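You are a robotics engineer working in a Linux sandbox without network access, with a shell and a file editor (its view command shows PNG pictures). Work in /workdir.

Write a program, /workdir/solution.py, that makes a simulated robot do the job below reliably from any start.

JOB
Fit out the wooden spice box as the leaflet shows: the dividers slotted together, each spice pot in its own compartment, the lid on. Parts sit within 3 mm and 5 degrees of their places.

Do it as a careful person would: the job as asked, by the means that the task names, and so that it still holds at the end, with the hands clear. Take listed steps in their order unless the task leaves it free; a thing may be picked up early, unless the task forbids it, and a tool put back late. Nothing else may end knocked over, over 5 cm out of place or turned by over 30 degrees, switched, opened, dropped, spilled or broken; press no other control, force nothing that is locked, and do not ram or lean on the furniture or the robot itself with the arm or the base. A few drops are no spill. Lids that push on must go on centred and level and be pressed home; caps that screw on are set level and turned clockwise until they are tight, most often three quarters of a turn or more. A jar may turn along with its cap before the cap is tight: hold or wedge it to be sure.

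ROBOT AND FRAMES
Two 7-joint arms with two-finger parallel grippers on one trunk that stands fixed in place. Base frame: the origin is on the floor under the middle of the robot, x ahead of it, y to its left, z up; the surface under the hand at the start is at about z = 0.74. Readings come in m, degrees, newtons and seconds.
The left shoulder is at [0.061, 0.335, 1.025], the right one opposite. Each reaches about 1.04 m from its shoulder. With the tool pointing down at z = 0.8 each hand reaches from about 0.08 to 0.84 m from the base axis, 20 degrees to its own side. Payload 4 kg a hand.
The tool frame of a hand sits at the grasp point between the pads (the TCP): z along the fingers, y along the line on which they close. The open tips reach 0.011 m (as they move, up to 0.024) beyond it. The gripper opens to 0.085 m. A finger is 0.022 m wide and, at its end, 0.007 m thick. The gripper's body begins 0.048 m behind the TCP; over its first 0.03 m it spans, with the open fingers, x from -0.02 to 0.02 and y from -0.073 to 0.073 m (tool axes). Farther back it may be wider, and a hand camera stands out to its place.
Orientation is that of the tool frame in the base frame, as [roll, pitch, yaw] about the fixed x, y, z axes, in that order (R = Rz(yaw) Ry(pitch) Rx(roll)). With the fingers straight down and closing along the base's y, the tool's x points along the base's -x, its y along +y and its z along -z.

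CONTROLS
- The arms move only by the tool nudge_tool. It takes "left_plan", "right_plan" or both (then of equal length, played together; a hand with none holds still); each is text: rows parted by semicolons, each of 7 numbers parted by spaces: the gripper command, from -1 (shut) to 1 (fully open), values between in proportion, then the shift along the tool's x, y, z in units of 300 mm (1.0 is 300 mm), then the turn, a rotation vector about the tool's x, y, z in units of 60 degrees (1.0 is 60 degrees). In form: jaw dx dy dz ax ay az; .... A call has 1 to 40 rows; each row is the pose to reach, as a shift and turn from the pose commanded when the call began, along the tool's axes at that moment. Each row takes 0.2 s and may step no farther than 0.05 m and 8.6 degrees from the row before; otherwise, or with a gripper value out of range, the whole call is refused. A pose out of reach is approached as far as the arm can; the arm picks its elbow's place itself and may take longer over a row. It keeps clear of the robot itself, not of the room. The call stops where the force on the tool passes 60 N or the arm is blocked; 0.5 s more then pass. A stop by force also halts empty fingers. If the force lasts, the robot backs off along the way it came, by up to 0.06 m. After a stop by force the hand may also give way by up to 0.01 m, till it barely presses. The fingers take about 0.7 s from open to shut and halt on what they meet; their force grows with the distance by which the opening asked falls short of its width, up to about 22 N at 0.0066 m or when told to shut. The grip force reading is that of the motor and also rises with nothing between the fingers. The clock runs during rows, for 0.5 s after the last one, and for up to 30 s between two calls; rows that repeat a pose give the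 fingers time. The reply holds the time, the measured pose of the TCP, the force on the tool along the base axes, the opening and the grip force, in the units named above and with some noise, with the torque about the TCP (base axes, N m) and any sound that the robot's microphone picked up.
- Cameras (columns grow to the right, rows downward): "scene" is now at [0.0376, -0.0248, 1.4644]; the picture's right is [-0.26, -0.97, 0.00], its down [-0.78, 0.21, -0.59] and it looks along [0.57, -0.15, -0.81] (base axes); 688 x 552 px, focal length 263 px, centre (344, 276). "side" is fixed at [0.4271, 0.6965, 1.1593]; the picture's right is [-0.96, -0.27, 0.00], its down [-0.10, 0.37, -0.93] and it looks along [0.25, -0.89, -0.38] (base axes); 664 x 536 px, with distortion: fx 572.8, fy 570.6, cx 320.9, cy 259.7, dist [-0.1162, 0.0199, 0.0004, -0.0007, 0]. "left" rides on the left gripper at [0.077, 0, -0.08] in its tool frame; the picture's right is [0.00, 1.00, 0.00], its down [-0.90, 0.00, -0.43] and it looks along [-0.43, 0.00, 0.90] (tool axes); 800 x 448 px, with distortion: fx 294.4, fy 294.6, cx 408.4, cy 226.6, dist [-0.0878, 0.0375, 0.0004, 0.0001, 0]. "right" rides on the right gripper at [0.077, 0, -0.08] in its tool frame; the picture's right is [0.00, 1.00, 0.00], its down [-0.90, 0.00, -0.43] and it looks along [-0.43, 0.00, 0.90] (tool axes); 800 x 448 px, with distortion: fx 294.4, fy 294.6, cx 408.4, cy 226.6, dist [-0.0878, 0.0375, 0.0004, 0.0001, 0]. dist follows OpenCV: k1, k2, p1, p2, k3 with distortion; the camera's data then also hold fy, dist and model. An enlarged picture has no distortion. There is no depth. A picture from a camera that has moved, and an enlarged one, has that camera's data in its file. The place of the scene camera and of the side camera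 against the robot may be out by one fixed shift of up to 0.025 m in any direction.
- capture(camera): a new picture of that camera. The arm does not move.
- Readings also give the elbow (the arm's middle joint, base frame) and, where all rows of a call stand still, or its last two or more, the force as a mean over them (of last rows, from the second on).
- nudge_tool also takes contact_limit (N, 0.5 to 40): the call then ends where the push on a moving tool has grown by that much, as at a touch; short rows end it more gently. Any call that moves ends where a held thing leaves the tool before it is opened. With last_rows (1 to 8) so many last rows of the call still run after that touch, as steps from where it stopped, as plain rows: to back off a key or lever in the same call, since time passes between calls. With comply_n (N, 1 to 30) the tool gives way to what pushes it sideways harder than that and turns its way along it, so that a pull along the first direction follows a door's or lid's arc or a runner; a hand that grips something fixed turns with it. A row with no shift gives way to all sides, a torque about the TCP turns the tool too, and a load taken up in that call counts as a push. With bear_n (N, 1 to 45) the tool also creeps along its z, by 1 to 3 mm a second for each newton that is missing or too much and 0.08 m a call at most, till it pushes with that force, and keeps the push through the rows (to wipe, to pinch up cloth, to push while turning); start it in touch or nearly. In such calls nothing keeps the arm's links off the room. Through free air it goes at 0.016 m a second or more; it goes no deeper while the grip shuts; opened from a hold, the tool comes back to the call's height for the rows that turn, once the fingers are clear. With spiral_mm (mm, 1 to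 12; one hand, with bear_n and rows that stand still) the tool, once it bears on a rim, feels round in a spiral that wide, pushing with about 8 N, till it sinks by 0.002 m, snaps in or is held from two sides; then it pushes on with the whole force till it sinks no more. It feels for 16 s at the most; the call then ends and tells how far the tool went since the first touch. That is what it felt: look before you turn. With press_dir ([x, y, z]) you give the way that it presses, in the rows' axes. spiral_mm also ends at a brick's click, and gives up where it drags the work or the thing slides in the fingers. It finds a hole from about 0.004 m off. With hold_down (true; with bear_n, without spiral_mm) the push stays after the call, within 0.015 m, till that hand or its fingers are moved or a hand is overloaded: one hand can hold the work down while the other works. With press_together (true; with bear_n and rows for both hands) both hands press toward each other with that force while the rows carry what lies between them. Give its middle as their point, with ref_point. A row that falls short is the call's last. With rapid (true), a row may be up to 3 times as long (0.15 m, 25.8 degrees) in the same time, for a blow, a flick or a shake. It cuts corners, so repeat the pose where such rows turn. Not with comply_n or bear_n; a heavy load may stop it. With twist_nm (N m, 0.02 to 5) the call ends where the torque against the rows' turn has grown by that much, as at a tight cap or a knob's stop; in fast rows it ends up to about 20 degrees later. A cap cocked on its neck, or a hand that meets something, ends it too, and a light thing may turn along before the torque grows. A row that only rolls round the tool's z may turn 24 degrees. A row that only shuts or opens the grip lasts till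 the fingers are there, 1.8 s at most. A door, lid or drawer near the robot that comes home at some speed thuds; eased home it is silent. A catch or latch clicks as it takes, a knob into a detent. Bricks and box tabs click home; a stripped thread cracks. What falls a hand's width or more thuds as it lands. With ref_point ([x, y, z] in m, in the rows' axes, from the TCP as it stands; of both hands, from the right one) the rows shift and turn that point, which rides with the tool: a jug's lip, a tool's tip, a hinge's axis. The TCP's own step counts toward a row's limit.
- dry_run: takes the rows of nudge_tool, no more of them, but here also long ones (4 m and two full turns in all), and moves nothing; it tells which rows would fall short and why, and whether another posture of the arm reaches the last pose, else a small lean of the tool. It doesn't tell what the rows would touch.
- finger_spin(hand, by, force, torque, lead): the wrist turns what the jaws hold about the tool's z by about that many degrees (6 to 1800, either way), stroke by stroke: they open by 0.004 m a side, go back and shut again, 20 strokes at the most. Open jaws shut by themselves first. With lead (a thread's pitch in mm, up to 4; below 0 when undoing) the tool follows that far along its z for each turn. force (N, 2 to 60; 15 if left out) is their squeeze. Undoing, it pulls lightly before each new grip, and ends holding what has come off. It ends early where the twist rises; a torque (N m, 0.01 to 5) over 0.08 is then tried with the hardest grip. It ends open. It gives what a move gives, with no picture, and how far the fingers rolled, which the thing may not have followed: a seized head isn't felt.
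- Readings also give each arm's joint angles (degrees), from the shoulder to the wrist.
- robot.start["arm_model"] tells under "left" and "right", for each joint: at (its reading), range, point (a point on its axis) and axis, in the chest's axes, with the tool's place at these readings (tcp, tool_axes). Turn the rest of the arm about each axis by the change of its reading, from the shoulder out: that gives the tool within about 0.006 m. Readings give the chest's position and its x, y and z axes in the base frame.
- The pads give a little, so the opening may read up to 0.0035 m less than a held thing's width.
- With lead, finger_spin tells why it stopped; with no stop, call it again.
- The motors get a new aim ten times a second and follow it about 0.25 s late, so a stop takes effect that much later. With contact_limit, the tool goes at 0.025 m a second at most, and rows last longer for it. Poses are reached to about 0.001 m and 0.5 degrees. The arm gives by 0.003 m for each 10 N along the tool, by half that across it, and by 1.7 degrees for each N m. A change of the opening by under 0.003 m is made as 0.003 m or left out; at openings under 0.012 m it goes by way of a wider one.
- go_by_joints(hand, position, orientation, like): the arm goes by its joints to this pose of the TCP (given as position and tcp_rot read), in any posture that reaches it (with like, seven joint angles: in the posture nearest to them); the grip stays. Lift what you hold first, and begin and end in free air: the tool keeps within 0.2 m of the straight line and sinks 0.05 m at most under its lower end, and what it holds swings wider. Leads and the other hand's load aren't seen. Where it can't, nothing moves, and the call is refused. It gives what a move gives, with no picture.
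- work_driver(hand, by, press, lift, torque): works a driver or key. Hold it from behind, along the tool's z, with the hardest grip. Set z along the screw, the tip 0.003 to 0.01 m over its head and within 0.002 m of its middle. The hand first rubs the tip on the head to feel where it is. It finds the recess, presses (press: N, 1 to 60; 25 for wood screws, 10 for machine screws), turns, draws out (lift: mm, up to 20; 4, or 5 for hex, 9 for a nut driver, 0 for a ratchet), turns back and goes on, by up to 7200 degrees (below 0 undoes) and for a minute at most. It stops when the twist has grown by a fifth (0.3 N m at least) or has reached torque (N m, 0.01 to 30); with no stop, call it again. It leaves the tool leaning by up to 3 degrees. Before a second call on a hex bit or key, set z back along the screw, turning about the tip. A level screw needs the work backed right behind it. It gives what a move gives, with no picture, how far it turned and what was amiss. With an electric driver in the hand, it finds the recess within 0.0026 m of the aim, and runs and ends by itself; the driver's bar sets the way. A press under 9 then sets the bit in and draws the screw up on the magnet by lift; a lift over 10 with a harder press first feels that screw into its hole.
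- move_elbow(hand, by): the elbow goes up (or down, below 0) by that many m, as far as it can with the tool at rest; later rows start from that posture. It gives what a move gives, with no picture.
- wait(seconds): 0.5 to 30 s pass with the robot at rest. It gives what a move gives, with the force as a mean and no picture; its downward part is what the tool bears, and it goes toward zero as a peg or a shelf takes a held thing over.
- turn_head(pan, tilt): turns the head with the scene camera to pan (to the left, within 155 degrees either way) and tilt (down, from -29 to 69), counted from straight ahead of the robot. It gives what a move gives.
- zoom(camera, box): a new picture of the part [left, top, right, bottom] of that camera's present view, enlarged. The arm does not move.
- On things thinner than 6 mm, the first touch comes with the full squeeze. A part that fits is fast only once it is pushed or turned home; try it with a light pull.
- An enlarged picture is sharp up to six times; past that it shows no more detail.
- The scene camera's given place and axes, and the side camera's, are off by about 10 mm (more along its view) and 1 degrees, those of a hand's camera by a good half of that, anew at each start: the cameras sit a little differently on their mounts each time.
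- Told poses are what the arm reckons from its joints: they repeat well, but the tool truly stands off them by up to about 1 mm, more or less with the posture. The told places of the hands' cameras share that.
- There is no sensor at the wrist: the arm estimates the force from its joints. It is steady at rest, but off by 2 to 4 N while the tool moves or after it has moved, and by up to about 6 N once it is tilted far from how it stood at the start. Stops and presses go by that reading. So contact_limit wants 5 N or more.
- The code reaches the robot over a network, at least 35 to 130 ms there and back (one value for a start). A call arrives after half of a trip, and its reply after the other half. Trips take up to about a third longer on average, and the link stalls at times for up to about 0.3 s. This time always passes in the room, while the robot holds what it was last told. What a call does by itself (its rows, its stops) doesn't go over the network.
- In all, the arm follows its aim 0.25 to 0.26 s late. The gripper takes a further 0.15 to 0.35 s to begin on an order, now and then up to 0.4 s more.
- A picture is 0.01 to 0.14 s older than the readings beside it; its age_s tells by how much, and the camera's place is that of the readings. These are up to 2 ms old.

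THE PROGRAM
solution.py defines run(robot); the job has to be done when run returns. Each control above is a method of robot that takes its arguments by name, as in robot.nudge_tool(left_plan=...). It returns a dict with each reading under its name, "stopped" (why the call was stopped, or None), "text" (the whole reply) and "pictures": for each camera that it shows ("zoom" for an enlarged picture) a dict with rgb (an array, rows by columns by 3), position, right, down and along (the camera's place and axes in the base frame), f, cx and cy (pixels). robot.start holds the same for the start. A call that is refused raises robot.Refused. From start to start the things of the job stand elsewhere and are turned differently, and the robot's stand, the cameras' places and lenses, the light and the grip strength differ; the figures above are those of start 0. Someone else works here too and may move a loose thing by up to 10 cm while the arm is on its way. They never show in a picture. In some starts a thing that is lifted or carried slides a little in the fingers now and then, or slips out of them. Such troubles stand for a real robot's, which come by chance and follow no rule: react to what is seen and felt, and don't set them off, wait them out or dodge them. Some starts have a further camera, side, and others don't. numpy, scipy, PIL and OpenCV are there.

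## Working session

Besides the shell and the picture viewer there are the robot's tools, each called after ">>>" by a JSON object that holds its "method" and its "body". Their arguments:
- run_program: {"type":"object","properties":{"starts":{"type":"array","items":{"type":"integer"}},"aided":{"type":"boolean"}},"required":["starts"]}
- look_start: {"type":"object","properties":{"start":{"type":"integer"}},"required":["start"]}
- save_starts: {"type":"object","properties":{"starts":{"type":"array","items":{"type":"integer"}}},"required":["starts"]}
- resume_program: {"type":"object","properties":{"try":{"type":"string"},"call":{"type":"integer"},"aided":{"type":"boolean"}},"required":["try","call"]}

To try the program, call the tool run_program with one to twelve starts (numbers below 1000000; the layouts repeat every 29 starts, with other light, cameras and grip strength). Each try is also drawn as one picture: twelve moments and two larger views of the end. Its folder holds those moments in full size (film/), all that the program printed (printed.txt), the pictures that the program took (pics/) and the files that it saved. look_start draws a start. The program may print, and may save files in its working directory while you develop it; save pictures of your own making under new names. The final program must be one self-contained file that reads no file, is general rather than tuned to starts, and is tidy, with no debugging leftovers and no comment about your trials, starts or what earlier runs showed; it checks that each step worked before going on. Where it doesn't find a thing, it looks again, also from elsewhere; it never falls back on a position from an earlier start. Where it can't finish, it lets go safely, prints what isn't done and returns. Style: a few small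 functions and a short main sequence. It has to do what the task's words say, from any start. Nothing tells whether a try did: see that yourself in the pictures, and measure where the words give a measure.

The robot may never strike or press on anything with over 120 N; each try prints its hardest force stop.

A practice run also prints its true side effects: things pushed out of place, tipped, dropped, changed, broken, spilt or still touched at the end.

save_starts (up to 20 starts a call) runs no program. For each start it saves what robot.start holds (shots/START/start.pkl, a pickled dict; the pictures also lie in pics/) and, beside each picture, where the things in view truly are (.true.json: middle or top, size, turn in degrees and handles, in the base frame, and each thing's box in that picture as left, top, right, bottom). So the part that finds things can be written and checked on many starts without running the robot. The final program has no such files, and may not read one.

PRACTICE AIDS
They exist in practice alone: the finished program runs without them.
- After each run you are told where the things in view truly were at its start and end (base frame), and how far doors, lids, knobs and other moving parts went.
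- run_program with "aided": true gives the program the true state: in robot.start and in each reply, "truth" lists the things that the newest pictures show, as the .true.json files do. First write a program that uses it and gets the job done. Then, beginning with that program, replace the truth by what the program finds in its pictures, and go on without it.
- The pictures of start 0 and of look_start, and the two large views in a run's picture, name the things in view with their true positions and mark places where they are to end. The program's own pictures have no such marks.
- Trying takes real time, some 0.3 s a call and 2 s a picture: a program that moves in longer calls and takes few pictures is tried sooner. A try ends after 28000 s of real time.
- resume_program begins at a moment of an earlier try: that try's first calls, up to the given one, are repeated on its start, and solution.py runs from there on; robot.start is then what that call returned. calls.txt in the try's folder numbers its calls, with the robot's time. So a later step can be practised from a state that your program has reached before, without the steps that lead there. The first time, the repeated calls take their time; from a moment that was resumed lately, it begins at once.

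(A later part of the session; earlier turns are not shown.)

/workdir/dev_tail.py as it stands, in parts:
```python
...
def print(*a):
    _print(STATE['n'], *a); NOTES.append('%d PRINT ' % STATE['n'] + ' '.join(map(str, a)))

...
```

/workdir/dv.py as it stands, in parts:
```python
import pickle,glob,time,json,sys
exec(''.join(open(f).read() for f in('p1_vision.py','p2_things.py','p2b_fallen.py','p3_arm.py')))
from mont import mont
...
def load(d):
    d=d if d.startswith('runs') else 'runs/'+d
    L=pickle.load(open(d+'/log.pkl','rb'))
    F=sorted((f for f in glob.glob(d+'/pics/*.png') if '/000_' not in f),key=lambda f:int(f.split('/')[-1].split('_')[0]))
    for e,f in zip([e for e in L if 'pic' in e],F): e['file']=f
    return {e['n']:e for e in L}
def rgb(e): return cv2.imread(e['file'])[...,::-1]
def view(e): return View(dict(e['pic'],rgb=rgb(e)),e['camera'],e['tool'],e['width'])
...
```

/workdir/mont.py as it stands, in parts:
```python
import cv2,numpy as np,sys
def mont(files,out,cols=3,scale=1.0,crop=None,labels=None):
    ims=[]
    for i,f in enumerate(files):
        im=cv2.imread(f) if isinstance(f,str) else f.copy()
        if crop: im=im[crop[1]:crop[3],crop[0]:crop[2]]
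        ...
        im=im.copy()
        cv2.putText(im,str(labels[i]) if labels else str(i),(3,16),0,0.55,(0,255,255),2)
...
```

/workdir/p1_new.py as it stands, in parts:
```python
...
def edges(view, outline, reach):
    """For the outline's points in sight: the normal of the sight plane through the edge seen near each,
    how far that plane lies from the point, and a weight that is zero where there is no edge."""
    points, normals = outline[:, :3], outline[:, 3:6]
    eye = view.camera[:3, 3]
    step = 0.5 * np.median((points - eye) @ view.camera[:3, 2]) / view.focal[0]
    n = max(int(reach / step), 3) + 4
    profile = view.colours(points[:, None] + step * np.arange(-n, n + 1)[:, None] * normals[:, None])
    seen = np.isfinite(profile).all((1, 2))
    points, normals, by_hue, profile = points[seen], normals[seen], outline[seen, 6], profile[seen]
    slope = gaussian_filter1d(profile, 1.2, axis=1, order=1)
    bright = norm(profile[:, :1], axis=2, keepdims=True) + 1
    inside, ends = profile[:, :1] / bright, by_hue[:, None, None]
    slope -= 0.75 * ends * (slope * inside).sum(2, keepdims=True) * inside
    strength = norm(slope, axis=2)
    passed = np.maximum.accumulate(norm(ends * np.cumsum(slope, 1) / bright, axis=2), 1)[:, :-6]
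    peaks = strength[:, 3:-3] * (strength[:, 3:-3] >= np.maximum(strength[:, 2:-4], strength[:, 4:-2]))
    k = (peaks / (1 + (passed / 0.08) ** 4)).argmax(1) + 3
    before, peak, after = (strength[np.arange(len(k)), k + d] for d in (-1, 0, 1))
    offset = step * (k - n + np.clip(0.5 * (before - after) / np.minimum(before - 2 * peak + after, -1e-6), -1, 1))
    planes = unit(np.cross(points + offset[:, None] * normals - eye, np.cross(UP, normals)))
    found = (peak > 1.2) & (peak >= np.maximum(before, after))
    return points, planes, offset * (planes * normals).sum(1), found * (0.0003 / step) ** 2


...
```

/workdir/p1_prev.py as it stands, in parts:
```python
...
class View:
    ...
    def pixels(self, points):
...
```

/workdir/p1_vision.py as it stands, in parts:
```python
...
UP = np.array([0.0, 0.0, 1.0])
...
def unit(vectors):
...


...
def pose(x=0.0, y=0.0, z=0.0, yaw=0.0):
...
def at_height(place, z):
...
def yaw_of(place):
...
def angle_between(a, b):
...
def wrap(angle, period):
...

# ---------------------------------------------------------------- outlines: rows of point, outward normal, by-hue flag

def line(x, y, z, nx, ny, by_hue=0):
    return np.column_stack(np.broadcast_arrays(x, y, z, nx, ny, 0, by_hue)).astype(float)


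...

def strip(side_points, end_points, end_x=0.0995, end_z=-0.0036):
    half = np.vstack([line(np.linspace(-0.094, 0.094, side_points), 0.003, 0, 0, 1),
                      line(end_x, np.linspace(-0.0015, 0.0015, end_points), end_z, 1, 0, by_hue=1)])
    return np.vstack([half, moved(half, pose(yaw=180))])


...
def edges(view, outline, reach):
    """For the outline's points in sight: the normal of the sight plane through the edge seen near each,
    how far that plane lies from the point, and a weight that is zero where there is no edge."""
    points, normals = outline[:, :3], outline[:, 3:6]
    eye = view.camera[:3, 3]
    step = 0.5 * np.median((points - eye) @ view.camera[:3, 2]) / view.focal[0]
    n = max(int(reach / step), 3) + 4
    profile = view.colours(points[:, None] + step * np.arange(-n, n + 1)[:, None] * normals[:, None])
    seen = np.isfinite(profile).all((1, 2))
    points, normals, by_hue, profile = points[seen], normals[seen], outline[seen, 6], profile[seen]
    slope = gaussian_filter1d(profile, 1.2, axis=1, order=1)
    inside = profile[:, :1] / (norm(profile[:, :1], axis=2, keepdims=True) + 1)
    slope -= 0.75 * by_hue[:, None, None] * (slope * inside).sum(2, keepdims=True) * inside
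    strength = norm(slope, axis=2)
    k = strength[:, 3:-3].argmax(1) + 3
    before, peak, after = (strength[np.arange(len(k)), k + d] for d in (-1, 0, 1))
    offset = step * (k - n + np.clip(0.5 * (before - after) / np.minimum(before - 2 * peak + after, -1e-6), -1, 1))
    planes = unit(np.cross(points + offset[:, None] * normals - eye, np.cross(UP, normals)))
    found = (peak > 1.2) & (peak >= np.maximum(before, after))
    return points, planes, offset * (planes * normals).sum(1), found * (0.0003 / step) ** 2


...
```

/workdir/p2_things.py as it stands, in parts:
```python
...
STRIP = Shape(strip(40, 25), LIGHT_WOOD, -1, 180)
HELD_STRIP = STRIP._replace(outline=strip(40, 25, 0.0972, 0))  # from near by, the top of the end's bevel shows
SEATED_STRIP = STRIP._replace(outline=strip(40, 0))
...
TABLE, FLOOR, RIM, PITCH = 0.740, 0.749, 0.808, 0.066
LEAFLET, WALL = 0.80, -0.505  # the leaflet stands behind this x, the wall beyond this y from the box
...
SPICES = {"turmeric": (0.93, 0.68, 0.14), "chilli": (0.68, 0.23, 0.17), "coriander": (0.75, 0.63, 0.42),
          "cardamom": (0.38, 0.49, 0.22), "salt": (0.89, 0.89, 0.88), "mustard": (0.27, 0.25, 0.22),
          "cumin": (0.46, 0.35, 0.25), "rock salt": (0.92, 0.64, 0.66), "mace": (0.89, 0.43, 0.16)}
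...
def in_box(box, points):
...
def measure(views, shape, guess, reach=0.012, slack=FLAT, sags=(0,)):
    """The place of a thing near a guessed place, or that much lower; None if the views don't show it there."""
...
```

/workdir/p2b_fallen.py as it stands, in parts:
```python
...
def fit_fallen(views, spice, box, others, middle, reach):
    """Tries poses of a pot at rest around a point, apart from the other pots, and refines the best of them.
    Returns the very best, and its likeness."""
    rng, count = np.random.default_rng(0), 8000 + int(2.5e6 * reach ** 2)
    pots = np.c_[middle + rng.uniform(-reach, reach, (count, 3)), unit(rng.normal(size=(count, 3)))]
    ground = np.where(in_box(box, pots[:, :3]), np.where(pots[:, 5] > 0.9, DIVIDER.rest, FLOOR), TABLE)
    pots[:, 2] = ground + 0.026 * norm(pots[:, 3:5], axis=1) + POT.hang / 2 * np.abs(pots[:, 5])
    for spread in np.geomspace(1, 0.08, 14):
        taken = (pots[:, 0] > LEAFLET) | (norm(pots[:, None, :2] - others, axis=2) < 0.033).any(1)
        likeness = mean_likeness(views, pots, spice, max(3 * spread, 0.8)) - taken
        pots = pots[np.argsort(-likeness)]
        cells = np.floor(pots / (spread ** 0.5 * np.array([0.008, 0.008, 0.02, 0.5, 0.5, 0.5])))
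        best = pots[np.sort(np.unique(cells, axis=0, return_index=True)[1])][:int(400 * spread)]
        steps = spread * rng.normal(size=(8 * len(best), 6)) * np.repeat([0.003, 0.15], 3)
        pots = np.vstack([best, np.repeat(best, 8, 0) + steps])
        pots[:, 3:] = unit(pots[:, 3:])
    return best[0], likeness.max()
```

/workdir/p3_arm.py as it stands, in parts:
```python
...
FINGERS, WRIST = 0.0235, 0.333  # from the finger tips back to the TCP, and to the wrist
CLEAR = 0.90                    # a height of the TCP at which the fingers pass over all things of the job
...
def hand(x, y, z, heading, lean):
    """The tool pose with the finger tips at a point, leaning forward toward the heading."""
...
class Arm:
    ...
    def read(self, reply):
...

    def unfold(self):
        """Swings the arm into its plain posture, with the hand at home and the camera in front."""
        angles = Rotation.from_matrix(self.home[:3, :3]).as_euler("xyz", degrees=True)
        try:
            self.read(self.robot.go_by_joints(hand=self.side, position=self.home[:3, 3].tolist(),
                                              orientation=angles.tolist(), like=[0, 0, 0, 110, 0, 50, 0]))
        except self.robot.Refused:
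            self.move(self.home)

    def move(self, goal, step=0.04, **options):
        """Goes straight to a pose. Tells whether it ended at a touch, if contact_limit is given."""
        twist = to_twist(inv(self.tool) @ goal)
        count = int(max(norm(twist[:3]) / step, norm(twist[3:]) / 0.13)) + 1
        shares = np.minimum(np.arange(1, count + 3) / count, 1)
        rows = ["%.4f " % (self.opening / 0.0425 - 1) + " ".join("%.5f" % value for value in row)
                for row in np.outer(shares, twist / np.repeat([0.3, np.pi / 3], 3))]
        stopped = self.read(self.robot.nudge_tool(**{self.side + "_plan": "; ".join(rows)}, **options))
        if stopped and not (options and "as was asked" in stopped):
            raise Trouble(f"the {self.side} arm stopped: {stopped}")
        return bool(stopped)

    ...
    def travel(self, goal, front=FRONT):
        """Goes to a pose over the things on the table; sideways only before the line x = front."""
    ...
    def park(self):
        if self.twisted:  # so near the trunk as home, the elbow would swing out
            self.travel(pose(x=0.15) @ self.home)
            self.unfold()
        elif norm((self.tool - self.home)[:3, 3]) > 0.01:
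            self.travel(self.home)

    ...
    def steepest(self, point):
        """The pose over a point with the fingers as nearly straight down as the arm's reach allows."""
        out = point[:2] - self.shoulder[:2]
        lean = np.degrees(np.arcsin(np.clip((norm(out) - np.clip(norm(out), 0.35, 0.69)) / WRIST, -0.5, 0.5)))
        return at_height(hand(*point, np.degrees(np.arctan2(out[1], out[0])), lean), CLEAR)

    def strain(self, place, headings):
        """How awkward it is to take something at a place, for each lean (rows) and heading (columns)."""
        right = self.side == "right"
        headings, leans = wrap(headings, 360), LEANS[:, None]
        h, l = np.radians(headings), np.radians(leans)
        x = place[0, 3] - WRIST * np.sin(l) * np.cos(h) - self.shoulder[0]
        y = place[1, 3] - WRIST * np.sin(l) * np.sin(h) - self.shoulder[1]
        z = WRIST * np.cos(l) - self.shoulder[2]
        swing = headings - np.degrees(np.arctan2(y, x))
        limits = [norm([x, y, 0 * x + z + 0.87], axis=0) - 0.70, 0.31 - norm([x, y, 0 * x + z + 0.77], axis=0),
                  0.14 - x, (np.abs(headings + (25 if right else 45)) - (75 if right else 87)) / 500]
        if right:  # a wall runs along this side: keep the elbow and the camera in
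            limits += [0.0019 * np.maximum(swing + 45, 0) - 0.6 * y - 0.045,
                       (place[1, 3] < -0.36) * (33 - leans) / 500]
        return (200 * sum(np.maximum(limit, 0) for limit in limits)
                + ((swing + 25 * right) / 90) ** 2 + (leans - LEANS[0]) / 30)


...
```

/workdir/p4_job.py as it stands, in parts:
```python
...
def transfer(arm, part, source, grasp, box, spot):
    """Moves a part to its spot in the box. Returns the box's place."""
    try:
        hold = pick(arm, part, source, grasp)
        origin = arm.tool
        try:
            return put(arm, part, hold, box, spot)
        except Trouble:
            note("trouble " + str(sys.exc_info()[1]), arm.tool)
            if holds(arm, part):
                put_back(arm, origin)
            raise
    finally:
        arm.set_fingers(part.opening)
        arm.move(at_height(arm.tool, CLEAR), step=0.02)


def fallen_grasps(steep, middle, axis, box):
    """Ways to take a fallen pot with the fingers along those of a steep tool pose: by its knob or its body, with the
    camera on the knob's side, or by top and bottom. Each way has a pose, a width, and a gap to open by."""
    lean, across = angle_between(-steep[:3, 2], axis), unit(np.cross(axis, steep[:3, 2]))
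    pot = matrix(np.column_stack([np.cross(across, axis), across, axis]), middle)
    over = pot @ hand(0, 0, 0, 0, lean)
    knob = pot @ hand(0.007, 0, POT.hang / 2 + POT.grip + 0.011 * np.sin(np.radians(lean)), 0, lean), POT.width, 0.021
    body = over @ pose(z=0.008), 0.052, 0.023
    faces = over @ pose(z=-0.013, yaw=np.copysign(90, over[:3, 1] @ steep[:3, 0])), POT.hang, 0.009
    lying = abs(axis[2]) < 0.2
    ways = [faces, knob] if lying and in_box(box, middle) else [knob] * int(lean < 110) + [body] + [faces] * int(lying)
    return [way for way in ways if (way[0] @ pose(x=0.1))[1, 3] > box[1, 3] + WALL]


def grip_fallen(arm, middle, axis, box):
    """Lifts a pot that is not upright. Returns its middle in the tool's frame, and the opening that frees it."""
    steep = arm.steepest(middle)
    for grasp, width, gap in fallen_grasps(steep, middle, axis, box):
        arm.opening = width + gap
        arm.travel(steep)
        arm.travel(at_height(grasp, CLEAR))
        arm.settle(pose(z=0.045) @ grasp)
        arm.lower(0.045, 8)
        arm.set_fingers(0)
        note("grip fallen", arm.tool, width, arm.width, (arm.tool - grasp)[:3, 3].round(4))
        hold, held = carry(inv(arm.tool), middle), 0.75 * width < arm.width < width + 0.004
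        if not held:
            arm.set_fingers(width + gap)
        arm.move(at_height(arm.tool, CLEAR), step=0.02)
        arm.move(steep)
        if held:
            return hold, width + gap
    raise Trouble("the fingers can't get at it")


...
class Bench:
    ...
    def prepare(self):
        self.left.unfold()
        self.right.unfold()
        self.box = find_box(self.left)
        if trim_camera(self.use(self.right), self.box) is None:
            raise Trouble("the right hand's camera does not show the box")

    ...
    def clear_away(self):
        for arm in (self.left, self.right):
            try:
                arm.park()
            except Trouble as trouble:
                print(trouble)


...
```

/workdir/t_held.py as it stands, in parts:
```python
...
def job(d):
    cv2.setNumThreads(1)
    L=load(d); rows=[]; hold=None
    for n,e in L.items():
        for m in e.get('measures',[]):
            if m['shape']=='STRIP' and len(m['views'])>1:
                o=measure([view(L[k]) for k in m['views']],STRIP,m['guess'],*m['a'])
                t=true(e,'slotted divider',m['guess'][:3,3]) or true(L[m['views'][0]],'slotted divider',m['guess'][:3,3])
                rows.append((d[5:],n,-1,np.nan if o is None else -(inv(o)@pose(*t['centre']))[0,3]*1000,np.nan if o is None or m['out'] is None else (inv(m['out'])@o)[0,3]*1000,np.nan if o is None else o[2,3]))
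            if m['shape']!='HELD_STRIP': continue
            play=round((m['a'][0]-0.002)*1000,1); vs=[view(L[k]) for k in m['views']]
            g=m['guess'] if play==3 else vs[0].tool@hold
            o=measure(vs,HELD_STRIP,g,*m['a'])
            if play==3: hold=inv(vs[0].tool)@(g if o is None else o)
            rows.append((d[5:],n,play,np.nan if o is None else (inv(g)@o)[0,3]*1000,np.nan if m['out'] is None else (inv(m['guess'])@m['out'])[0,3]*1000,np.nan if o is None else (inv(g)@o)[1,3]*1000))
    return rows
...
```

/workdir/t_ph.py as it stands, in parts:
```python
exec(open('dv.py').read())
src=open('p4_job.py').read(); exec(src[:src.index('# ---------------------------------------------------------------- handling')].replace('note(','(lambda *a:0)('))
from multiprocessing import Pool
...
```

```bash
cd /workdir && sed -i "s/ or true(L\[m\['views'\]\[0\]\],'slotted divider',m\['guess'\]\[:3,3\])/ or dict(centre=[np.nan]*3)/" t_held.py && time python3 t_held.py p1_new.py
```

```text
play -1 n 203 none 9 pct [-1.61 -1.46 -1.16 -0.39  0.1   0.46  1.03  1.24  1.6 ]
play 3.0 n 203 none 0 pct [-0.74 -0.52 -0.41 -0.17  0.02  0.23  0.45  0.59  0.7 ]
play 0.6 n 203 none 0 pct [-3.48 -2.44 -1.02 -0.08 -0.02  0.05  0.24  1.61  2.55]
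play 1.3 n 166 none 0 pct [-1.32 -0.39 -0.08 -0.02  0.02  0.06  0.28  1.79  3.07]
play 2.0 n 144 none 0 pct [-0.81 -0.76 -0.67 -0.29 -0.08  0.13  0.54  0.62  0.7 ]
014_start0 52 0.6 [-3.48 -3.48  0.17]
014_start0 84 1.3 [-0.53 -0.53 -0.12]
014_start0 87 2.0 [-0.5  -0.5   0.07]
014_start0 152 -1 [0.4  0.48 0.79]
014_start0 221 0.6 [-2.79 -2.79  0.22]
014_start16 52 0.6 [ 2.55  2.55 -0.09]
014_start16 122 -1 [-0.98 -0.5   0.79]
014_start16 152 -1 [-0.3  -0.46  0.79]
014_start16 184 -1 [-0.55 -0.49  0.79]
014_start17 37 -1 [-1.13 -0.46  0.79]
014_start17 59 2.0 [0.61 0.61 0.04]
014_start17 67 -1 [-1.61 -0.49  0.79]
014_start17 91 -1 [-1.04 -0.48  0.79]
014_start17 114 2.0 [ 0.54  0.54 -0.15]
014_start17 122 -1 [-0.45 -0.47  0.79]
014_start17 146 2.0 [ 0.63  0.63 -0.12]
014_start17 156 -1 [-1.09 -0.48  0.79]
014_start17 179 2.0 [0.7  0.7  0.01]
014_start20 59 2.0 [-0.71 -0.71  0.03]
014_start20 91 2.0 [-0.81 -0.81  0.33]
014_start20 122 2.0 [-0.79 -0.79 -0.01]
014_start20 153 1.3 [-1.32 -1.32  0.17]
014_start20 185 2.0 [-0.7  -0.7  -0.12]
014_start21 37 -1 [0.42 0.93 0.79]
014_start21 98 -1 [0.22 0.42 0.79]
014_start21 124 -1 [0.14 0.43 0.79]
014_start21 152 -1 [0.01 0.45 0.79]
014_start23 37 -1 [1.11 0.37 0.79]
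014_start23 102 -1 [1.   0.4  0.79]
014_start26 82 0.6 [-0.51 -0.51  0.19]
014_start26 98 -1 [-0.01  0.4   0.79]
014_start26 120 2.0 [-0.5  -0.5  -0.04]
014_start28 87 2.0 [-0.5  -0.5  -0.06]
014_start3 59 2.0 [-0.48 -0.48 -0.08]
014_start3 125 2.0 [-0.4  -0.4  -0.03]
014_start3 150 0.6 [-1.08 -1.08  0.19]
014_start3 176 0.6 [-1.22 -1.22 -0.  ]
014_start3 211 2.0 [-0.44 -0.44  0.06]
014_start6 68 -1 [-0.33 -0.54  0.79]
014_start6 97 -1 [-0.53 -0.54  0.79]
014_start7 37 -1 [-0.26 -0.55  0.79]
014_start7 93 -1 [-0.13 -0.56  0.79]
014_start7 112 1.3 [0.54 0.44 0.01]
014_start7 125 -1 [-0.33 -0.54  0.79]
014_start7 146 2.0 [-0.41 -0.4   0.13]
014_start8 93 -1 [1.04 0.5  0.79]
018_start0 194 -1 [1.02 0.51 0.79]
018_start0 240 0.6 [-1.73 -1.73 -0.01]
018_start0 251 -1 [0.07 0.46 0.79]
018_start10 37 -1 [0.77 0.46 0.79]
018_start10 66 -1 [0.02 0.49 0.79]
018_start10 95 -1 [0.89 0.45 0.79]
018_start10 127 -1 [0.63 0.46 0.79]
018_start10 140 0.6 [ 1.63 -1.85  0.12]
018_start10 152 -1 [0.76 0.46 0.79]
018_start10 178 -1 [0.29 0.46 0.79]
018_start10 190 0.6 [2.26 2.26 0.14]
018_start10 201 -1 [0.84 0.48 0.79]
018_start10 226 -1 [0.31 0.48 0.79]
018_start10 249 -1 [0.39 0.47 0.79]
018_start10 274 -1 [0.27 0.46 0.79]
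018_start11 99 -1 [0.89 0.44 0.79]
018_start11 130 -1 [0.39 0.43 0.79]
018_start11 217 1.3 [ 2.18  2.23 -0.09]
018_start2 37 -1 [1.15 0.49 0.79]
018_start2 61 -1 [0.34 0.53 0.79]
018_start2 85 -1 [1.15 0.51 0.79]
018_start2 110 -1 [0.17 0.51 0.79]
018_start2 142 -1 [-0.45 -0.43  0.79]
018_start2 171 -1 [-0.25 -0.47  0.79]
018_start2 203 -1 [-0.46 -0.43  0.79]
018_start3 88 2.0 [-0.5  -0.5  -0.05]
018_start3 152 2.0 [-0.41 -0.41 -0.05]
018_start5 61 0.6 [-2.44 -2.44 -0.02]
018_start5 132 -1 [0.27 0.41 0.79]
018_start5 150 1.3 [ 1.39  1.39 -0.2 ]
018_start6 37 -1 [-0.08 -0.53  0.79]
018_start6 69 -1 [-0.37 -0.54  0.79]
018_start6 100 -1 [-1.08 -0.56  0.79]
018_start6 136 -1 [-0.55 -0.53  0.79]
018_start7 37 -1 [-0.52 -0.56  0.79]
018_start7 95 -1 [-0.41 -0.55  0.79]
018_start7 130 -1 [  nan -0.55  0.79]
018_start7 153 2.0 [-0.44 -0.43  0.05]
018_start8 96 -1 [1.01 0.51 0.79]
018_start8 120 -1 [0.03 0.48 0.79]
018_start9 37 -1 [0.73 0.51 0.79]
018_start9 49 0.6 [-1.39 -1.39 -0.16]
018_start9 60 -1 [0.37 0.5  0.79]
018_start9 72 0.6 [-1.17 -1.17  0.1 ]
018_start9 85 -1 [0.15 0.51 0.79]
018_start9 130 0.6 [-1.31 -1.31 -0.16]
018_start9 177 -1 [0.61 0.5  0.79]
022_start12 58 2.0 [0.41 0.34 0.13]
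022_start12 66 -1 [-0.59 -0.52  0.79]
022_start12 96 -1 [-0.32 -0.54  0.79]
022_start12 129 -1 [-0.35 -0.52  0.79]
022_start13 70 -1 [-0.25 -0.53  0.79]
022_start13 100 -1 [-0.37 -0.52  0.79]
022_start13 137 -1 [-0.11 -0.54  0.79]
022_start14 310 0.6 [-2.11 -1.97  0.19]
022_start15 127 -1 [0.92 0.52 0.79]
022_start16 70 -1 [-1.17 -0.48  0.79]
022_start16 103 -1 [-0.48 -0.45  0.79]
022_start16 138 -1 [-0.37 -0.5   0.79]
022_start16 161 2.0 [ 0.51  0.5  -0.05]
022_start17 37 -1 [-1.39 -0.47  0.79]
022_start17 62 2.0 [ 0.55  0.55 -0.01]
022_start17 70 -1 [-1.51 -0.46  0.79]
022_start17 93 2.0 [ 0.6   0.6  -0.03]
022_start17 101 -1 [-0.51 -0.48  0.79]
022_start17 123 2.0 [ 0.57  0.57 -0.01]
022_start17 133 -1 [-1.45 -0.48  0.79]
022_start17 153 2.0 [ 0.57  0.57 -0.02]
022_start18 65 2.0 [-0.4  -0.4  -0.24]
022_start18 126 2.0 [-0.43 -0.43 -0.13]
022_start19 56 1.3 [3.07 3.09 0.2 ]
022_start19 130 -1 [-0.48 -0.44  0.79]
022_start20 37 -1 [0.42 0.47 0.79]
022_start20 62 2.0 [-0.72 -0.72  0.1 ]
022_start20 70 -1 [0.3  0.44 0.79]
022_start20 94 2.0 [-0.71 -0.71 -0.03]
022_start20 115 0.6 [-2.14 -2.14  0.12]
022_start20 150 2.0 [-0.71 -0.71  0.07]
022_start20 181 2.0 [-0.71 -0.71 -0.19]
022_start21 37 -1 [0.21 0.93 0.79]
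022_start21 107 -1 [0.16 0.32 0.79]
022_start21 131 -1 [0.63 0.44 0.79]
022_start21 157 -1 [0.13 0.42 0.79]
022_start21 183 -1 [0.66 0.39 0.79]
022_start21 214 -1 [0.58 0.35 0.79]
022_start22 65 -1 [-1.16 -0.52  0.79]
022_start22 97 -1 [-0.9  -0.53  0.79]
022_start22 129 -1 [-1.41 -0.51  0.79]
022_start23 37 -1 [1.18 0.37 0.79]
022_start23 97 -1 [1.19 0.41 0.79]
022_start23 155 1.3 [ 1.57  1.58 -0.05]
real	0m59.109s
user	1m51.211s
sys	0m1.278s
```

```bash
cd /workdir && python3 t_held.py p1_prev.py | head -5; python3 - <<'E'
import pickle,numpy as np
for k in('prev','new'):
    r=pickle.load(open(f'/workdir/held_p1_{k}.pkl','rb'))
    z=np.array([x[5] for x in r if x[2]==-1]); print(k,np.isnan(z).sum(),np.nanpercentile(z,[0,1,5,50,95,99,100]).round(4), 'alarms',sum(1 for x in r if x[2]>0 and not np.hypot(x[3],x[5])<x[2]))
E
```

```text
play -1 n 203 none 9 pct [-1.36 -1.25 -0.92 -0.29  0.03  0.38  0.76  1.24  1.6 ]
play 3.0 n 203 none 0 pct [-2.51 -2.03 -0.43 -0.18  0.03  0.23  0.45  0.59  0.7 ]
play 0.6 n 203 none 0 pct [-3.48 -2.44 -1.56 -0.09 -0.01  0.08  2.31  3.08  4.4 ]
play 1.3 n 166 none 0 pct [-1.32 -0.39 -0.09 -0.02  0.03  0.08  2.36  2.77  3.09]
play 2.0 n 144 none 0 pct [-0.81 -0.76 -0.67 -0.29 -0.1   0.14  0.53  0.62  0.7 ]
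prev 0 [0.7885 0.7885 0.7886 0.789  0.7895 0.7896 0.7896] alarms 58
new 0 [0.7863 0.7869 0.7877 0.7888 0.7894 0.7895 0.7896] alarms 19
```

```bash
cd /workdir && python3 - <<'E'
exec(open('/workdir/dv.py').read())
L=load('022_start14'); A=[L[n] for n in (756,758,760,762)]
M=load('022_start22'); B=[M[n] for n in (359,361,363,365)]
N=load('022_start21'); C=[N[n] for n in (480,482,484,486)]
ims=[]
for S,p in((A,[.599,-.02,.78]),(B,[.683,.08,.775]),(C,[.637,-.395,.766])):
  for e in S:
    v=view(e); c=v.pixels(np.array(p)).astype(int)
    im=cv2.copyMakeBorder(rgb(e),200,200,200,200,0)[c[1]+130:c[1]+270,c[0]+130:c[0]+270]
    ims.append(cv2.resize(im,None,fx=2.5,fy=2.5,interpolation=cv2.INTER_CUBIC)[...,::-1])
mont(ims,'v/a.png',4,1)
E
```

```text
(no output)
```

View /workdir/v/a.png

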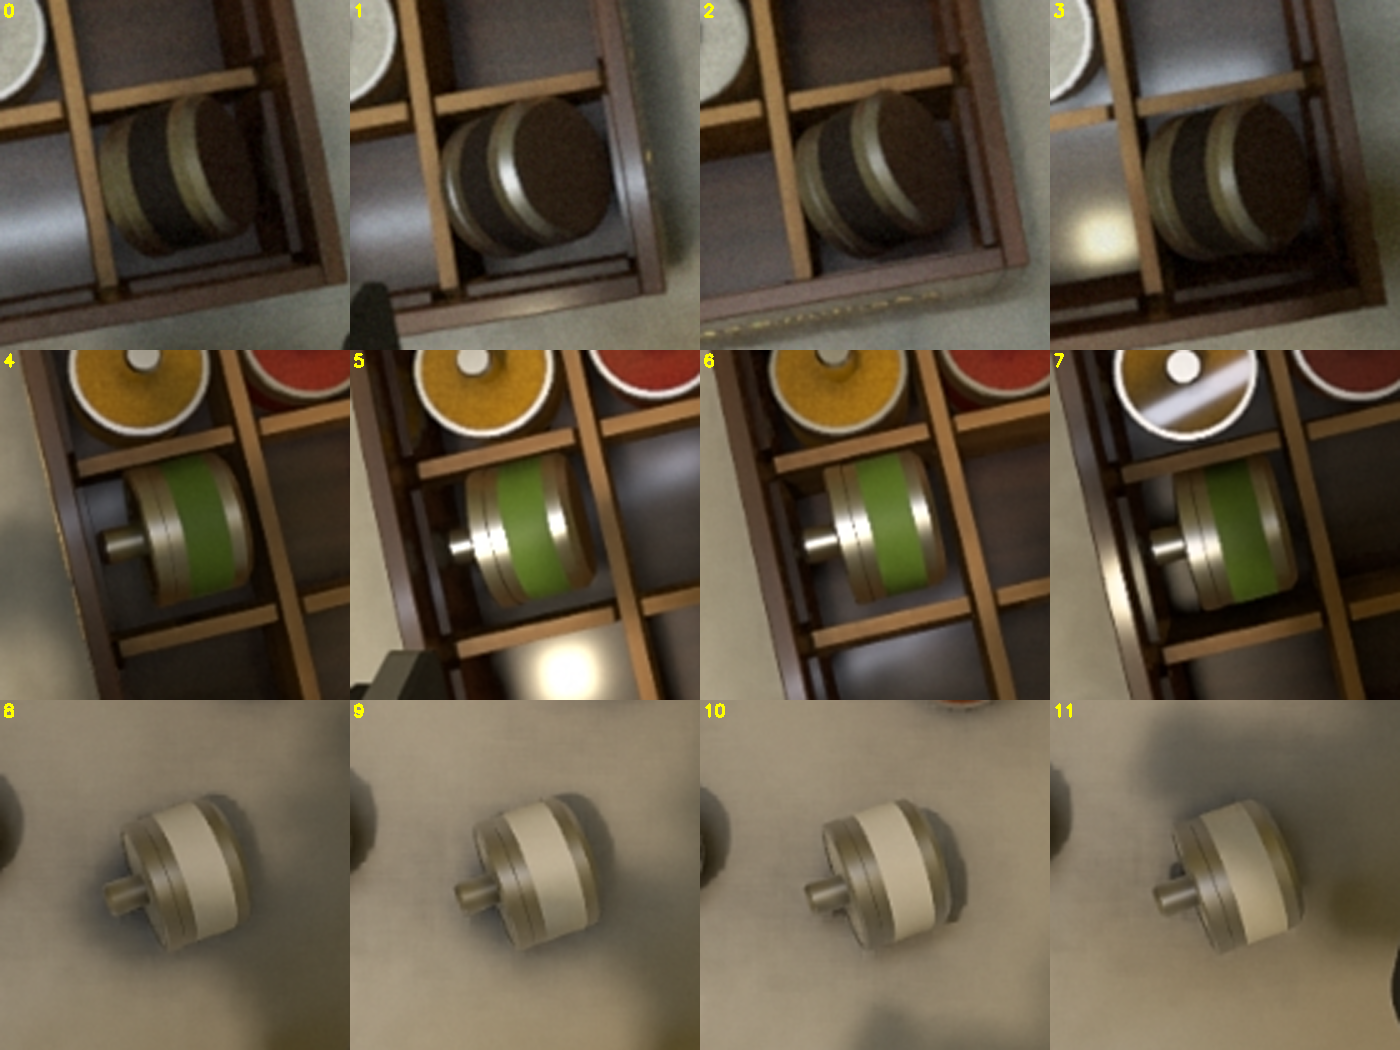

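```bash
cd /workdir && python3 - <<'E'
s=open('p1_vision.py').read()
s=s.replace('''# ---------------------------------------------------------------- outlines: rows of point, outward normal, by-hue flag

def line(x, y, z, nx, ny, by_hue=0):
    return np.column_stack(np.broadcast_arrays(x, y, z, nx, ny, 0, by_hue)).astype(float)
''','''# ---------------------------------------------------------------- outlines: rows of point, outward normal, kind of edge

STRONGEST, BY_HUE, FIRST_BY_HUE = range(3)  # which edge counts where there are several; the first is the innermost


def line(x, y, z, nx, ny, kind=STRONGEST):
    return np.column_stack(np.broadcast_arrays(x, y, z, nx, ny, 0, kind)).astype(float)
''')
s=s.replace("def strip(side_points, end_points, end_x=0.0995, end_z=-0.0036):","def strip(side_points, end_points, end_x=0.0995, end_z=-0.0036, end_kind=BY_HUE):")
s=s.replace("end_z, 1, 0, by_hue=1)","end_z, 1, 0, end_kind)")
a=s.index('    points, normals, by_hue, profile ='); b=s.index('    offset = step * (k - n')
s=s[:a]+'''    points, normals, kind, profile = points[seen], normals[seen], outline[seen, 6, None, None], profile[seen]
    slope = gaussian_filter1d(profile, 1.2, axis=1, order=1)
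    bright = norm(profile[:, :1], axis=2, keepdims=True) + 1
    inside = profile[:, :1] / bright
    slope -= 0.75 * (kind != STRONGEST) * (slope * inside).sum(2, keepdims=True) * inside
    strength = norm(slope, axis=2)
    passed = np.maximum.accumulate(norm((kind == FIRST_BY_HUE) * np.cumsum(slope, 1) / bright, axis=2), 1)
    k = (strength[:, 3:-3] / (1 + (passed[:, :-6] / 0.08) ** 4)).argmax(1) + 3
    before, peak, after = (strength[np.arange(len(k)), k + d] for d in (-1, 0, 1))
'''+s[b:]
open('p1_vision.py','w').write(s)
s=open('p2_things.py').read()
s=s.replace("outline=strip(40, 25, 0.0972, 0))  # from near by, the top of the end's bevel shows","outline=strip(40, 25, 0.0972, 0, FIRST_BY_HUE))  # near by, it ends at the bevel's top")
open('p2_things.py','w').write(s)
s=open('p2b_fallen.py').read()
s=s.replace('''    pots = np.c_[middle + rng.uniform(-reach, reach, (count, 3)), unit(rng.normal(size=(count, 3)))]
''','''    axes = rng.normal(size=(count, 3))
    axes[::3, 2] = 0  # many a fallen pot lies flat
    pots = np.c_[middle + rng.uniform(-reach, reach, (count, 3)), unit(axes)]
''')
open('p2b_fallen_new.py','w').write(s)
E
python3 t_held.py p1_vision.py | awk 'NR<=5 || $3!="2.0"' | head -50
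cat > t_close.py <<'E'
import sys
exec(open('dv.py').read()); exec(open(sys.argv[1]).read())
from multiprocessing import Pool
import re
def cases():
    out=[]
    for d in sorted(glob.glob('runs/01[89]_*')+glob.glob('runs/02[0-2]_*')):
        last=None
        for l in open(d+'/notes.txt'):
            m=re.match(r'(\d+) t\d+ fallen (.*?) \[.*?\] y0.0 (\S+) (\S+) \[(.*?)\]',l)
            if m: out.append((d,int(m[1]),m[2],np.array(m[5].split(),float)))
    return out
def job(c):
    cv2.setNumThreads(1)
    d,n,name,g=c; L=load(d)
    ns=[k for k in range(n-12,n+1) if k in L and 'pic' in L[k] and 'find_fallen' in L[k]['tag']][-4:]
    T={t['name']:t for k in ns for t in L[k]['truth']}
    t=T.get(name+' pot'); b=[t for k in L for t in L[k].get('truth',[]) if t['name']=='spice box' and k<=n][-1]
    if t is None or norm(g[:2]-t['centre'][:2])>0.04: return None
    box=pose(*b['centre'][:2],RIM,wrap(b['yaw'],90))
    others=np.reshape([o['centre'][:2] for k,o in T.items() if k.endswith(' pot') and o is not t],(-1,2))
    p,lk=fit_fallen([view(L[k]) for k in ns],SPICES[name],box,others,g[:3],0.025)
    return d[5:],n,name,t['tilt'],round(angle_between(p[3:],UP)),round(norm((p[:3]+0.007*p[3:])[:2]-t['centre'][:2])*1000,1),round(lk,2)
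if __name__=='__main__':
    R=[r for r in Pool(2).map(job,cases()) if r]
    bad=[r for r in R if abs(r[3]-r[4])>10 or r[5]>3.5]
    print(len(R),'cases',len(bad),'bad; min likeness',min(r[6] for r in R if r not in bad)); [print(*r) for r in bad]
E
time python3 t_close.py p2b_fallen.py; python3 t_close.py p2b_fallen_new.py
```

```text
play -1 n 203 none 9 pct [-1.36 -1.25 -0.92 -0.29  0.03  0.38  0.76  1.24  1.6 ]
play 3.0 n 203 none 159 pct [-0.54 -0.51 -0.33 -0.1  -0.01  0.22  0.37  0.45  0.47]
play 0.6 n 203 none 154 pct [-2.74 -2.45 -0.6  -0.2  -0.06  0.28  1.55  2.73  2.89]
play 1.3 n 166 none 132 pct [-0.42 -0.39 -0.32 -0.2  -0.03  0.29  0.44  0.6   0.65]
play 2.0 n 144 none 6 pct [-0.79 -0.71 -0.55 -0.24 -0.03  0.14  0.47  0.65  0.87]
014_start0 48 3.0 [ nan 0.68  nan]
014_start0 52 0.6 [  nan -3.48   nan]
014_start0 74 3.0 [ nan 0.55  nan]
014_start0 78 0.6 [  nan -0.15   nan]
014_start0 104 3.0 [ nan 0.35  nan]
014_start0 108 0.6 [  nan -0.09   nan]
014_start0 114 1.3 [ nan 2.37  nan]
014_start0 132 3.0 [ nan 0.23  nan]
014_start0 136 0.6 [ nan 0.03  nan]
014_start0 141 1.3 [ nan 0.03  nan]
014_start0 164 3.0 [ nan 0.39  nan]
014_start0 168 0.6 [ nan 0.07  nan]
014_start0 174 1.3 [ nan 0.06  nan]
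014_start0 195 3.0 [ nan 0.01  nan]
014_start0 199 0.6 [ 2.89  4.4  -1.35]
014_start0 217 3.0 [ nan 0.23  nan]
014_start0 221 0.6 [-2.74 -2.79 -0.24]
014_start0 242 3.0 [ nan 0.37  nan]
014_start0 246 0.6 [ nan 0.05  nan]
014_start0 252 1.3 [  nan -0.05   nan]
014_start16 48 3.0 [  nan -0.26   nan]
014_start16 52 0.6 [2.22 2.55 1.09]
014_start16 70 3.0 [  nan -0.31   nan]
014_start16 74 0.6 [ nan 0.02  nan]
014_start16 81 1.3 [ nan 0.02  nan]
014_start16 101 3.0 [  nan -0.74   nan]
014_start16 105 0.6 [ nan 0.12  nan]
014_start16 111 1.3 [  nan -0.04   nan]
014_start16 130 3.0 [  nan -0.39   nan]
014_start16 134 0.6 [ nan 0.11  nan]
014_start16 141 1.3 [nan  0. nan]
014_start16 161 3.0 [  nan -0.04   nan]
014_start16 165 0.6 [ nan 0.02  nan]
014_start16 171 1.3 [ nan 0.02  nan]
014_start16 193 3.0 [  nan -0.43   nan]
014_start16 197 0.6 [ nan 0.04  nan]
014_start16 203 1.3 [  nan -0.05   nan]
014_start17 47 3.0 [ nan -0.4  nan]
014_start17 51 0.6 [ nan 0.11  nan]
014_start17 56 1.3 [ nan 0.29  nan]
014_start17 76 3.0 [  nan -0.25   nan]
014_start17 80 0.6 [  nan -0.63   nan]
014_start17 102 3.0 [ nan 0.12  nan]
014_start17 106 0.6 [  nan -0.34   nan]
014_start17 111 1.3 [ nan 0.11  nan]
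76 cases 11 bad; min likeness 0.1
019_start4 70 turmeric 90 148 50.2 0.06
019_start4 118 turmeric 90 153 22.7 0.05
020_start11 70 turmeric 90 145 35.8 0.05
020_start11 120 turmeric 90 83 7.1 0.09
021_start10 70 turmeric 90 26 50.8 0.06
021_start10 122 turmeric 90 105 7.2 0.09
021_start10 162 turmeric 90 105 10.4 0.11
022_start21 486 salt 90 52 3.5 0.28
022_start21 578 salt 90 48 3.1 0.28
022_start22 365 cardamom 90 130 4.9 0.23
022_start22 405 cardamom 90 130 6.8 0.22
76 cases 6 bad; min likeness 0.1
019_start4 70 turmeric 90 52 15.6 0.05
019_start4 118 turmeric 90 153 23.2 0.05
020_start11 70 turmeric 90 129 35.4 0.05
020_start11 120 turmeric 90 88 3.8 0.09
021_start10 70 turmeric 90 29 51.6 0.06
021_start10 162 turmeric 90 105 10.5 0.12Exception ignored on flushing sys.stdout:
BrokenPipeError: [Errno 32] Broken pipe

real	3m18.868s
user	6m9.969s
sys	0m23.009s
```

```bash
cd /workdir && cp p2b_fallen_new.py p2b_fallen.py && python3 - <<'E'
s=open('p1_vision.py').read()
s=s.replace('''    k = (strength[:, 3:-3] / (1 + (passed[:, :-6] / 0.08) ** 4)).argmax(1) + 3
''','''    peaks = strength[:, 3:-3] * (strength[:, 3:-3] >= np.maximum(strength[:, 2:-4], strength[:, 4:-2]))
    k = (peaks / (1 + (passed[:, :-6] / 0.08) ** 4)).argmax(1) + 3
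''')
open('p1_vision.py','w').write(s)

s=open('p3_arm.py').read()
a=s.index('    def unfold(self)'); b=s.index('    def move(self')
s=s[:a]+'''    def bearing(self, point):
        """The direction and the distance of a point from the shoulder, seen from above."""
        x, y = point[:2] - self.shoulder[:2]
        return np.degrees(np.arctan2(y, x)), np.hypot(x, y)

    def swing(self, goal):
        """Goes to a pose by the joints, into the arm's plain posture: the elbow up, the turn made by the wrist."""
        bearing, sense = self.bearing(goal[:3, 3])[0], -np.sign(self.shoulder[1])
        like = [float(sense * bearing), 20, 0, 100, 0, 55, float(sense * wrap(yaw_of(goal) - bearing, 360))]
        angles = Rotation.from_matrix(goal[:3, :3]).as_euler("xyz", degrees=True)
        try:
            self.read(self.robot.go_by_joints(hand=self.side, position=goal[:3, 3].tolist(),
                                              orientation=angles.tolist(), like=like))
        except self.robot.Refused:
            self.move(goal)

'''+s[b:]
s=s.replace("            self.unfold()\n","            self.swing(self.home)\n")
a=s.index('        out = point[:2] - self.shoulder[:2]'); b=s.index('    def strain(')
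s=s[:a]+'''        bearing, distance = self.bearing(point)
        lean = np.degrees(np.arcsin(np.clip((distance - np.clip(distance, 0.35, 0.69)) / WRIST, -0.5, 0.5)))
        return at_height(hand(*point, bearing, lean), CLEAR)

'''+s[b:]
open('p3_arm.py','w').write(s)

s=open('p4_job.py').read()
s=s.replace('''        self.left.unfold()
        self.right.unfold()
''','''        for arm in (self.left, self.right):
            arm.swing(arm.home)
''')
s=s.replace('''    lying = abs(axis[2]) < 0.2
    ways = [faces, knob] if lying and in_box(box, middle) else [knob] * int(lean < 110) + [body] + [faces] * int(lying)
''','''    ways = [faces, knob] if abs(axis[2]) < 0.2 and in_box(box, middle) else [knob, body, faces][int(lean > 110):]
''')
s=s.replace('''    steep = arm.steepest(middle)
    for grasp, width, gap in fallen_grasps(steep, middle, axis, box):
        arm.opening = width + gap
        arm.travel(steep)
        arm.travel(at_height(grasp, CLEAR))
''','''    steep = arm.steepest(middle)
    aside = pose(y=max(box[1, 3] + WALL + 0.2 - middle[1], 0))  # where the camera has room to swing round
    for grasp, width, gap in fallen_grasps(steep, middle, axis, box):
        arm.opening = width + gap
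        arm.travel(aside @ steep)
        arm.swing(aside @ at_height(grasp, CLEAR))
        arm.move(at_height(grasp, CLEAR))
''')
s=s.replace('''        arm.move(at_height(arm.tool, CLEAR), step=0.02)
        arm.move(steep)
''','''        arm.travel(aside @ at_height(grasp, CLEAR))
        arm.swing(aside @ steep)
''')
open('p4_job.py','w').write(s)
E
cat > t_reg.py <<'E'
exec(open('dv.py').read())
from multiprocessing import Pool
def job(d):
    cv2.setNumThreads(1)
    L=load(d); rows=[]
    for n,e in L.items():
        for m in e.get('measures',[]):
            if m['shape']=='HELD_STRIP': continue
            o=measure([view(L[k]) for k in m['views']],globals()[m['shape']],m['guess'],*m['a'])
            rows.append((d[5:],n,m['shape'],o is None,m['out'] is None,0 if o is None or m['out'] is None else norm((o-m['out'])[:3,3])*1000))
    return rows
if __name__=='__main__':
    rows=sum(Pool(2).map(job,sorted(glob.glob('runs/018_*')+glob.glob('runs/022_*'))),[])
    for s in sorted({r[2] for r in rows}):
        r=[x for x in rows if x[2]==s]
        print(s,len(r),'now none',sum(x[3] and not x[4] for x in r),'now found',sum(x[4] and not x[3] for x in r),np.percentile([x[5] for x in r],[50,95,99,100]).round(2))
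    print([x for x in rows if x[3]!=x[4]])
E
python3 t_held.py p1_vision.py > /tmp/h.txt; awk 'NR<=5 || $3!="2.0"' /tmp/h.txt; python3 t_reg.py
```

```text
play -1 n 203 none 9 pct [-1.36 -1.25 -0.92 -0.29  0.03  0.38  0.76  1.24  1.6 ]
play 3.0 n 203 none 0 pct [-0.74 -0.52 -0.41 -0.17  0.02  0.23  0.45  0.59  0.7 ]
play 0.6 n 203 none 0 pct [-3.48 -2.44 -1.02 -0.08 -0.02  0.05  0.24  1.61  2.55]
play 1.3 n 166 none 0 pct [-1.32 -0.39 -0.08 -0.02  0.02  0.06  0.28  1.79  3.07]
play 2.0 n 144 none 0 pct [-0.81 -0.76 -0.67 -0.29 -0.08  0.13  0.54  0.62  0.7 ]
014_start0 52 0.6 [-3.48 -3.48  0.17]
014_start0 84 1.3 [-0.53 -0.53 -0.12]
014_start0 221 0.6 [-2.79 -2.79  0.22]
014_start16 52 0.6 [ 2.55  2.55 -0.09]
014_start20 153 1.3 [-1.32 -1.32  0.17]
014_start26 82 0.6 [-0.51 -0.51  0.19]
014_start3 150 0.6 [-1.08 -1.08  0.19]
014_start3 176 0.6 [-1.22 -1.22 -0.  ]
014_start7 112 1.3 [0.54 0.44 0.01]
018_start0 240 0.6 [-1.73 -1.73 -0.01]
018_start10 140 0.6 [ 1.63 -1.85  0.12]
018_start10 190 0.6 [2.26 2.26 0.14]
018_start11 217 1.3 [ 2.18  2.23 -0.09]
018_start5 61 0.6 [-2.44 -2.44 -0.02]
018_start5 150 1.3 [ 1.39  1.39 -0.2 ]
018_start9 49 0.6 [-1.39 -1.39 -0.16]
018_start9 72 0.6 [-1.17 -1.17  0.1 ]
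018_start9 130 0.6 [-1.31 -1.31 -0.16]
022_start14 310 0.6 [-2.11 -1.97  0.19]
022_start19 56 1.3 [3.07 3.09 0.2 ]
022_start20 115 0.6 [-2.14 -2.14  0.12]
022_start23 155 1.3 [ 1.57  1.58 -0.05]
BOX 312 now none 0 now found 0 [0.   0.01 0.02 0.03]
LID_RIM 102 now none 0 now found 0 [0.   0.   0.05 2.69]
RINGS 983 now none 0 now found 2 [0.01 0.09 0.17 0.38]
SEATED_STRIP 96 now none 0 now found 0 [0. 0. 0. 0.]
STRIP 594 now none 0 now found 0 [0.   0.01 0.03 0.06]
[('018_start9', 287, 'RINGS', False, True, 0), ('018_start9', 616, 'RINGS', False, True, 0)]
```

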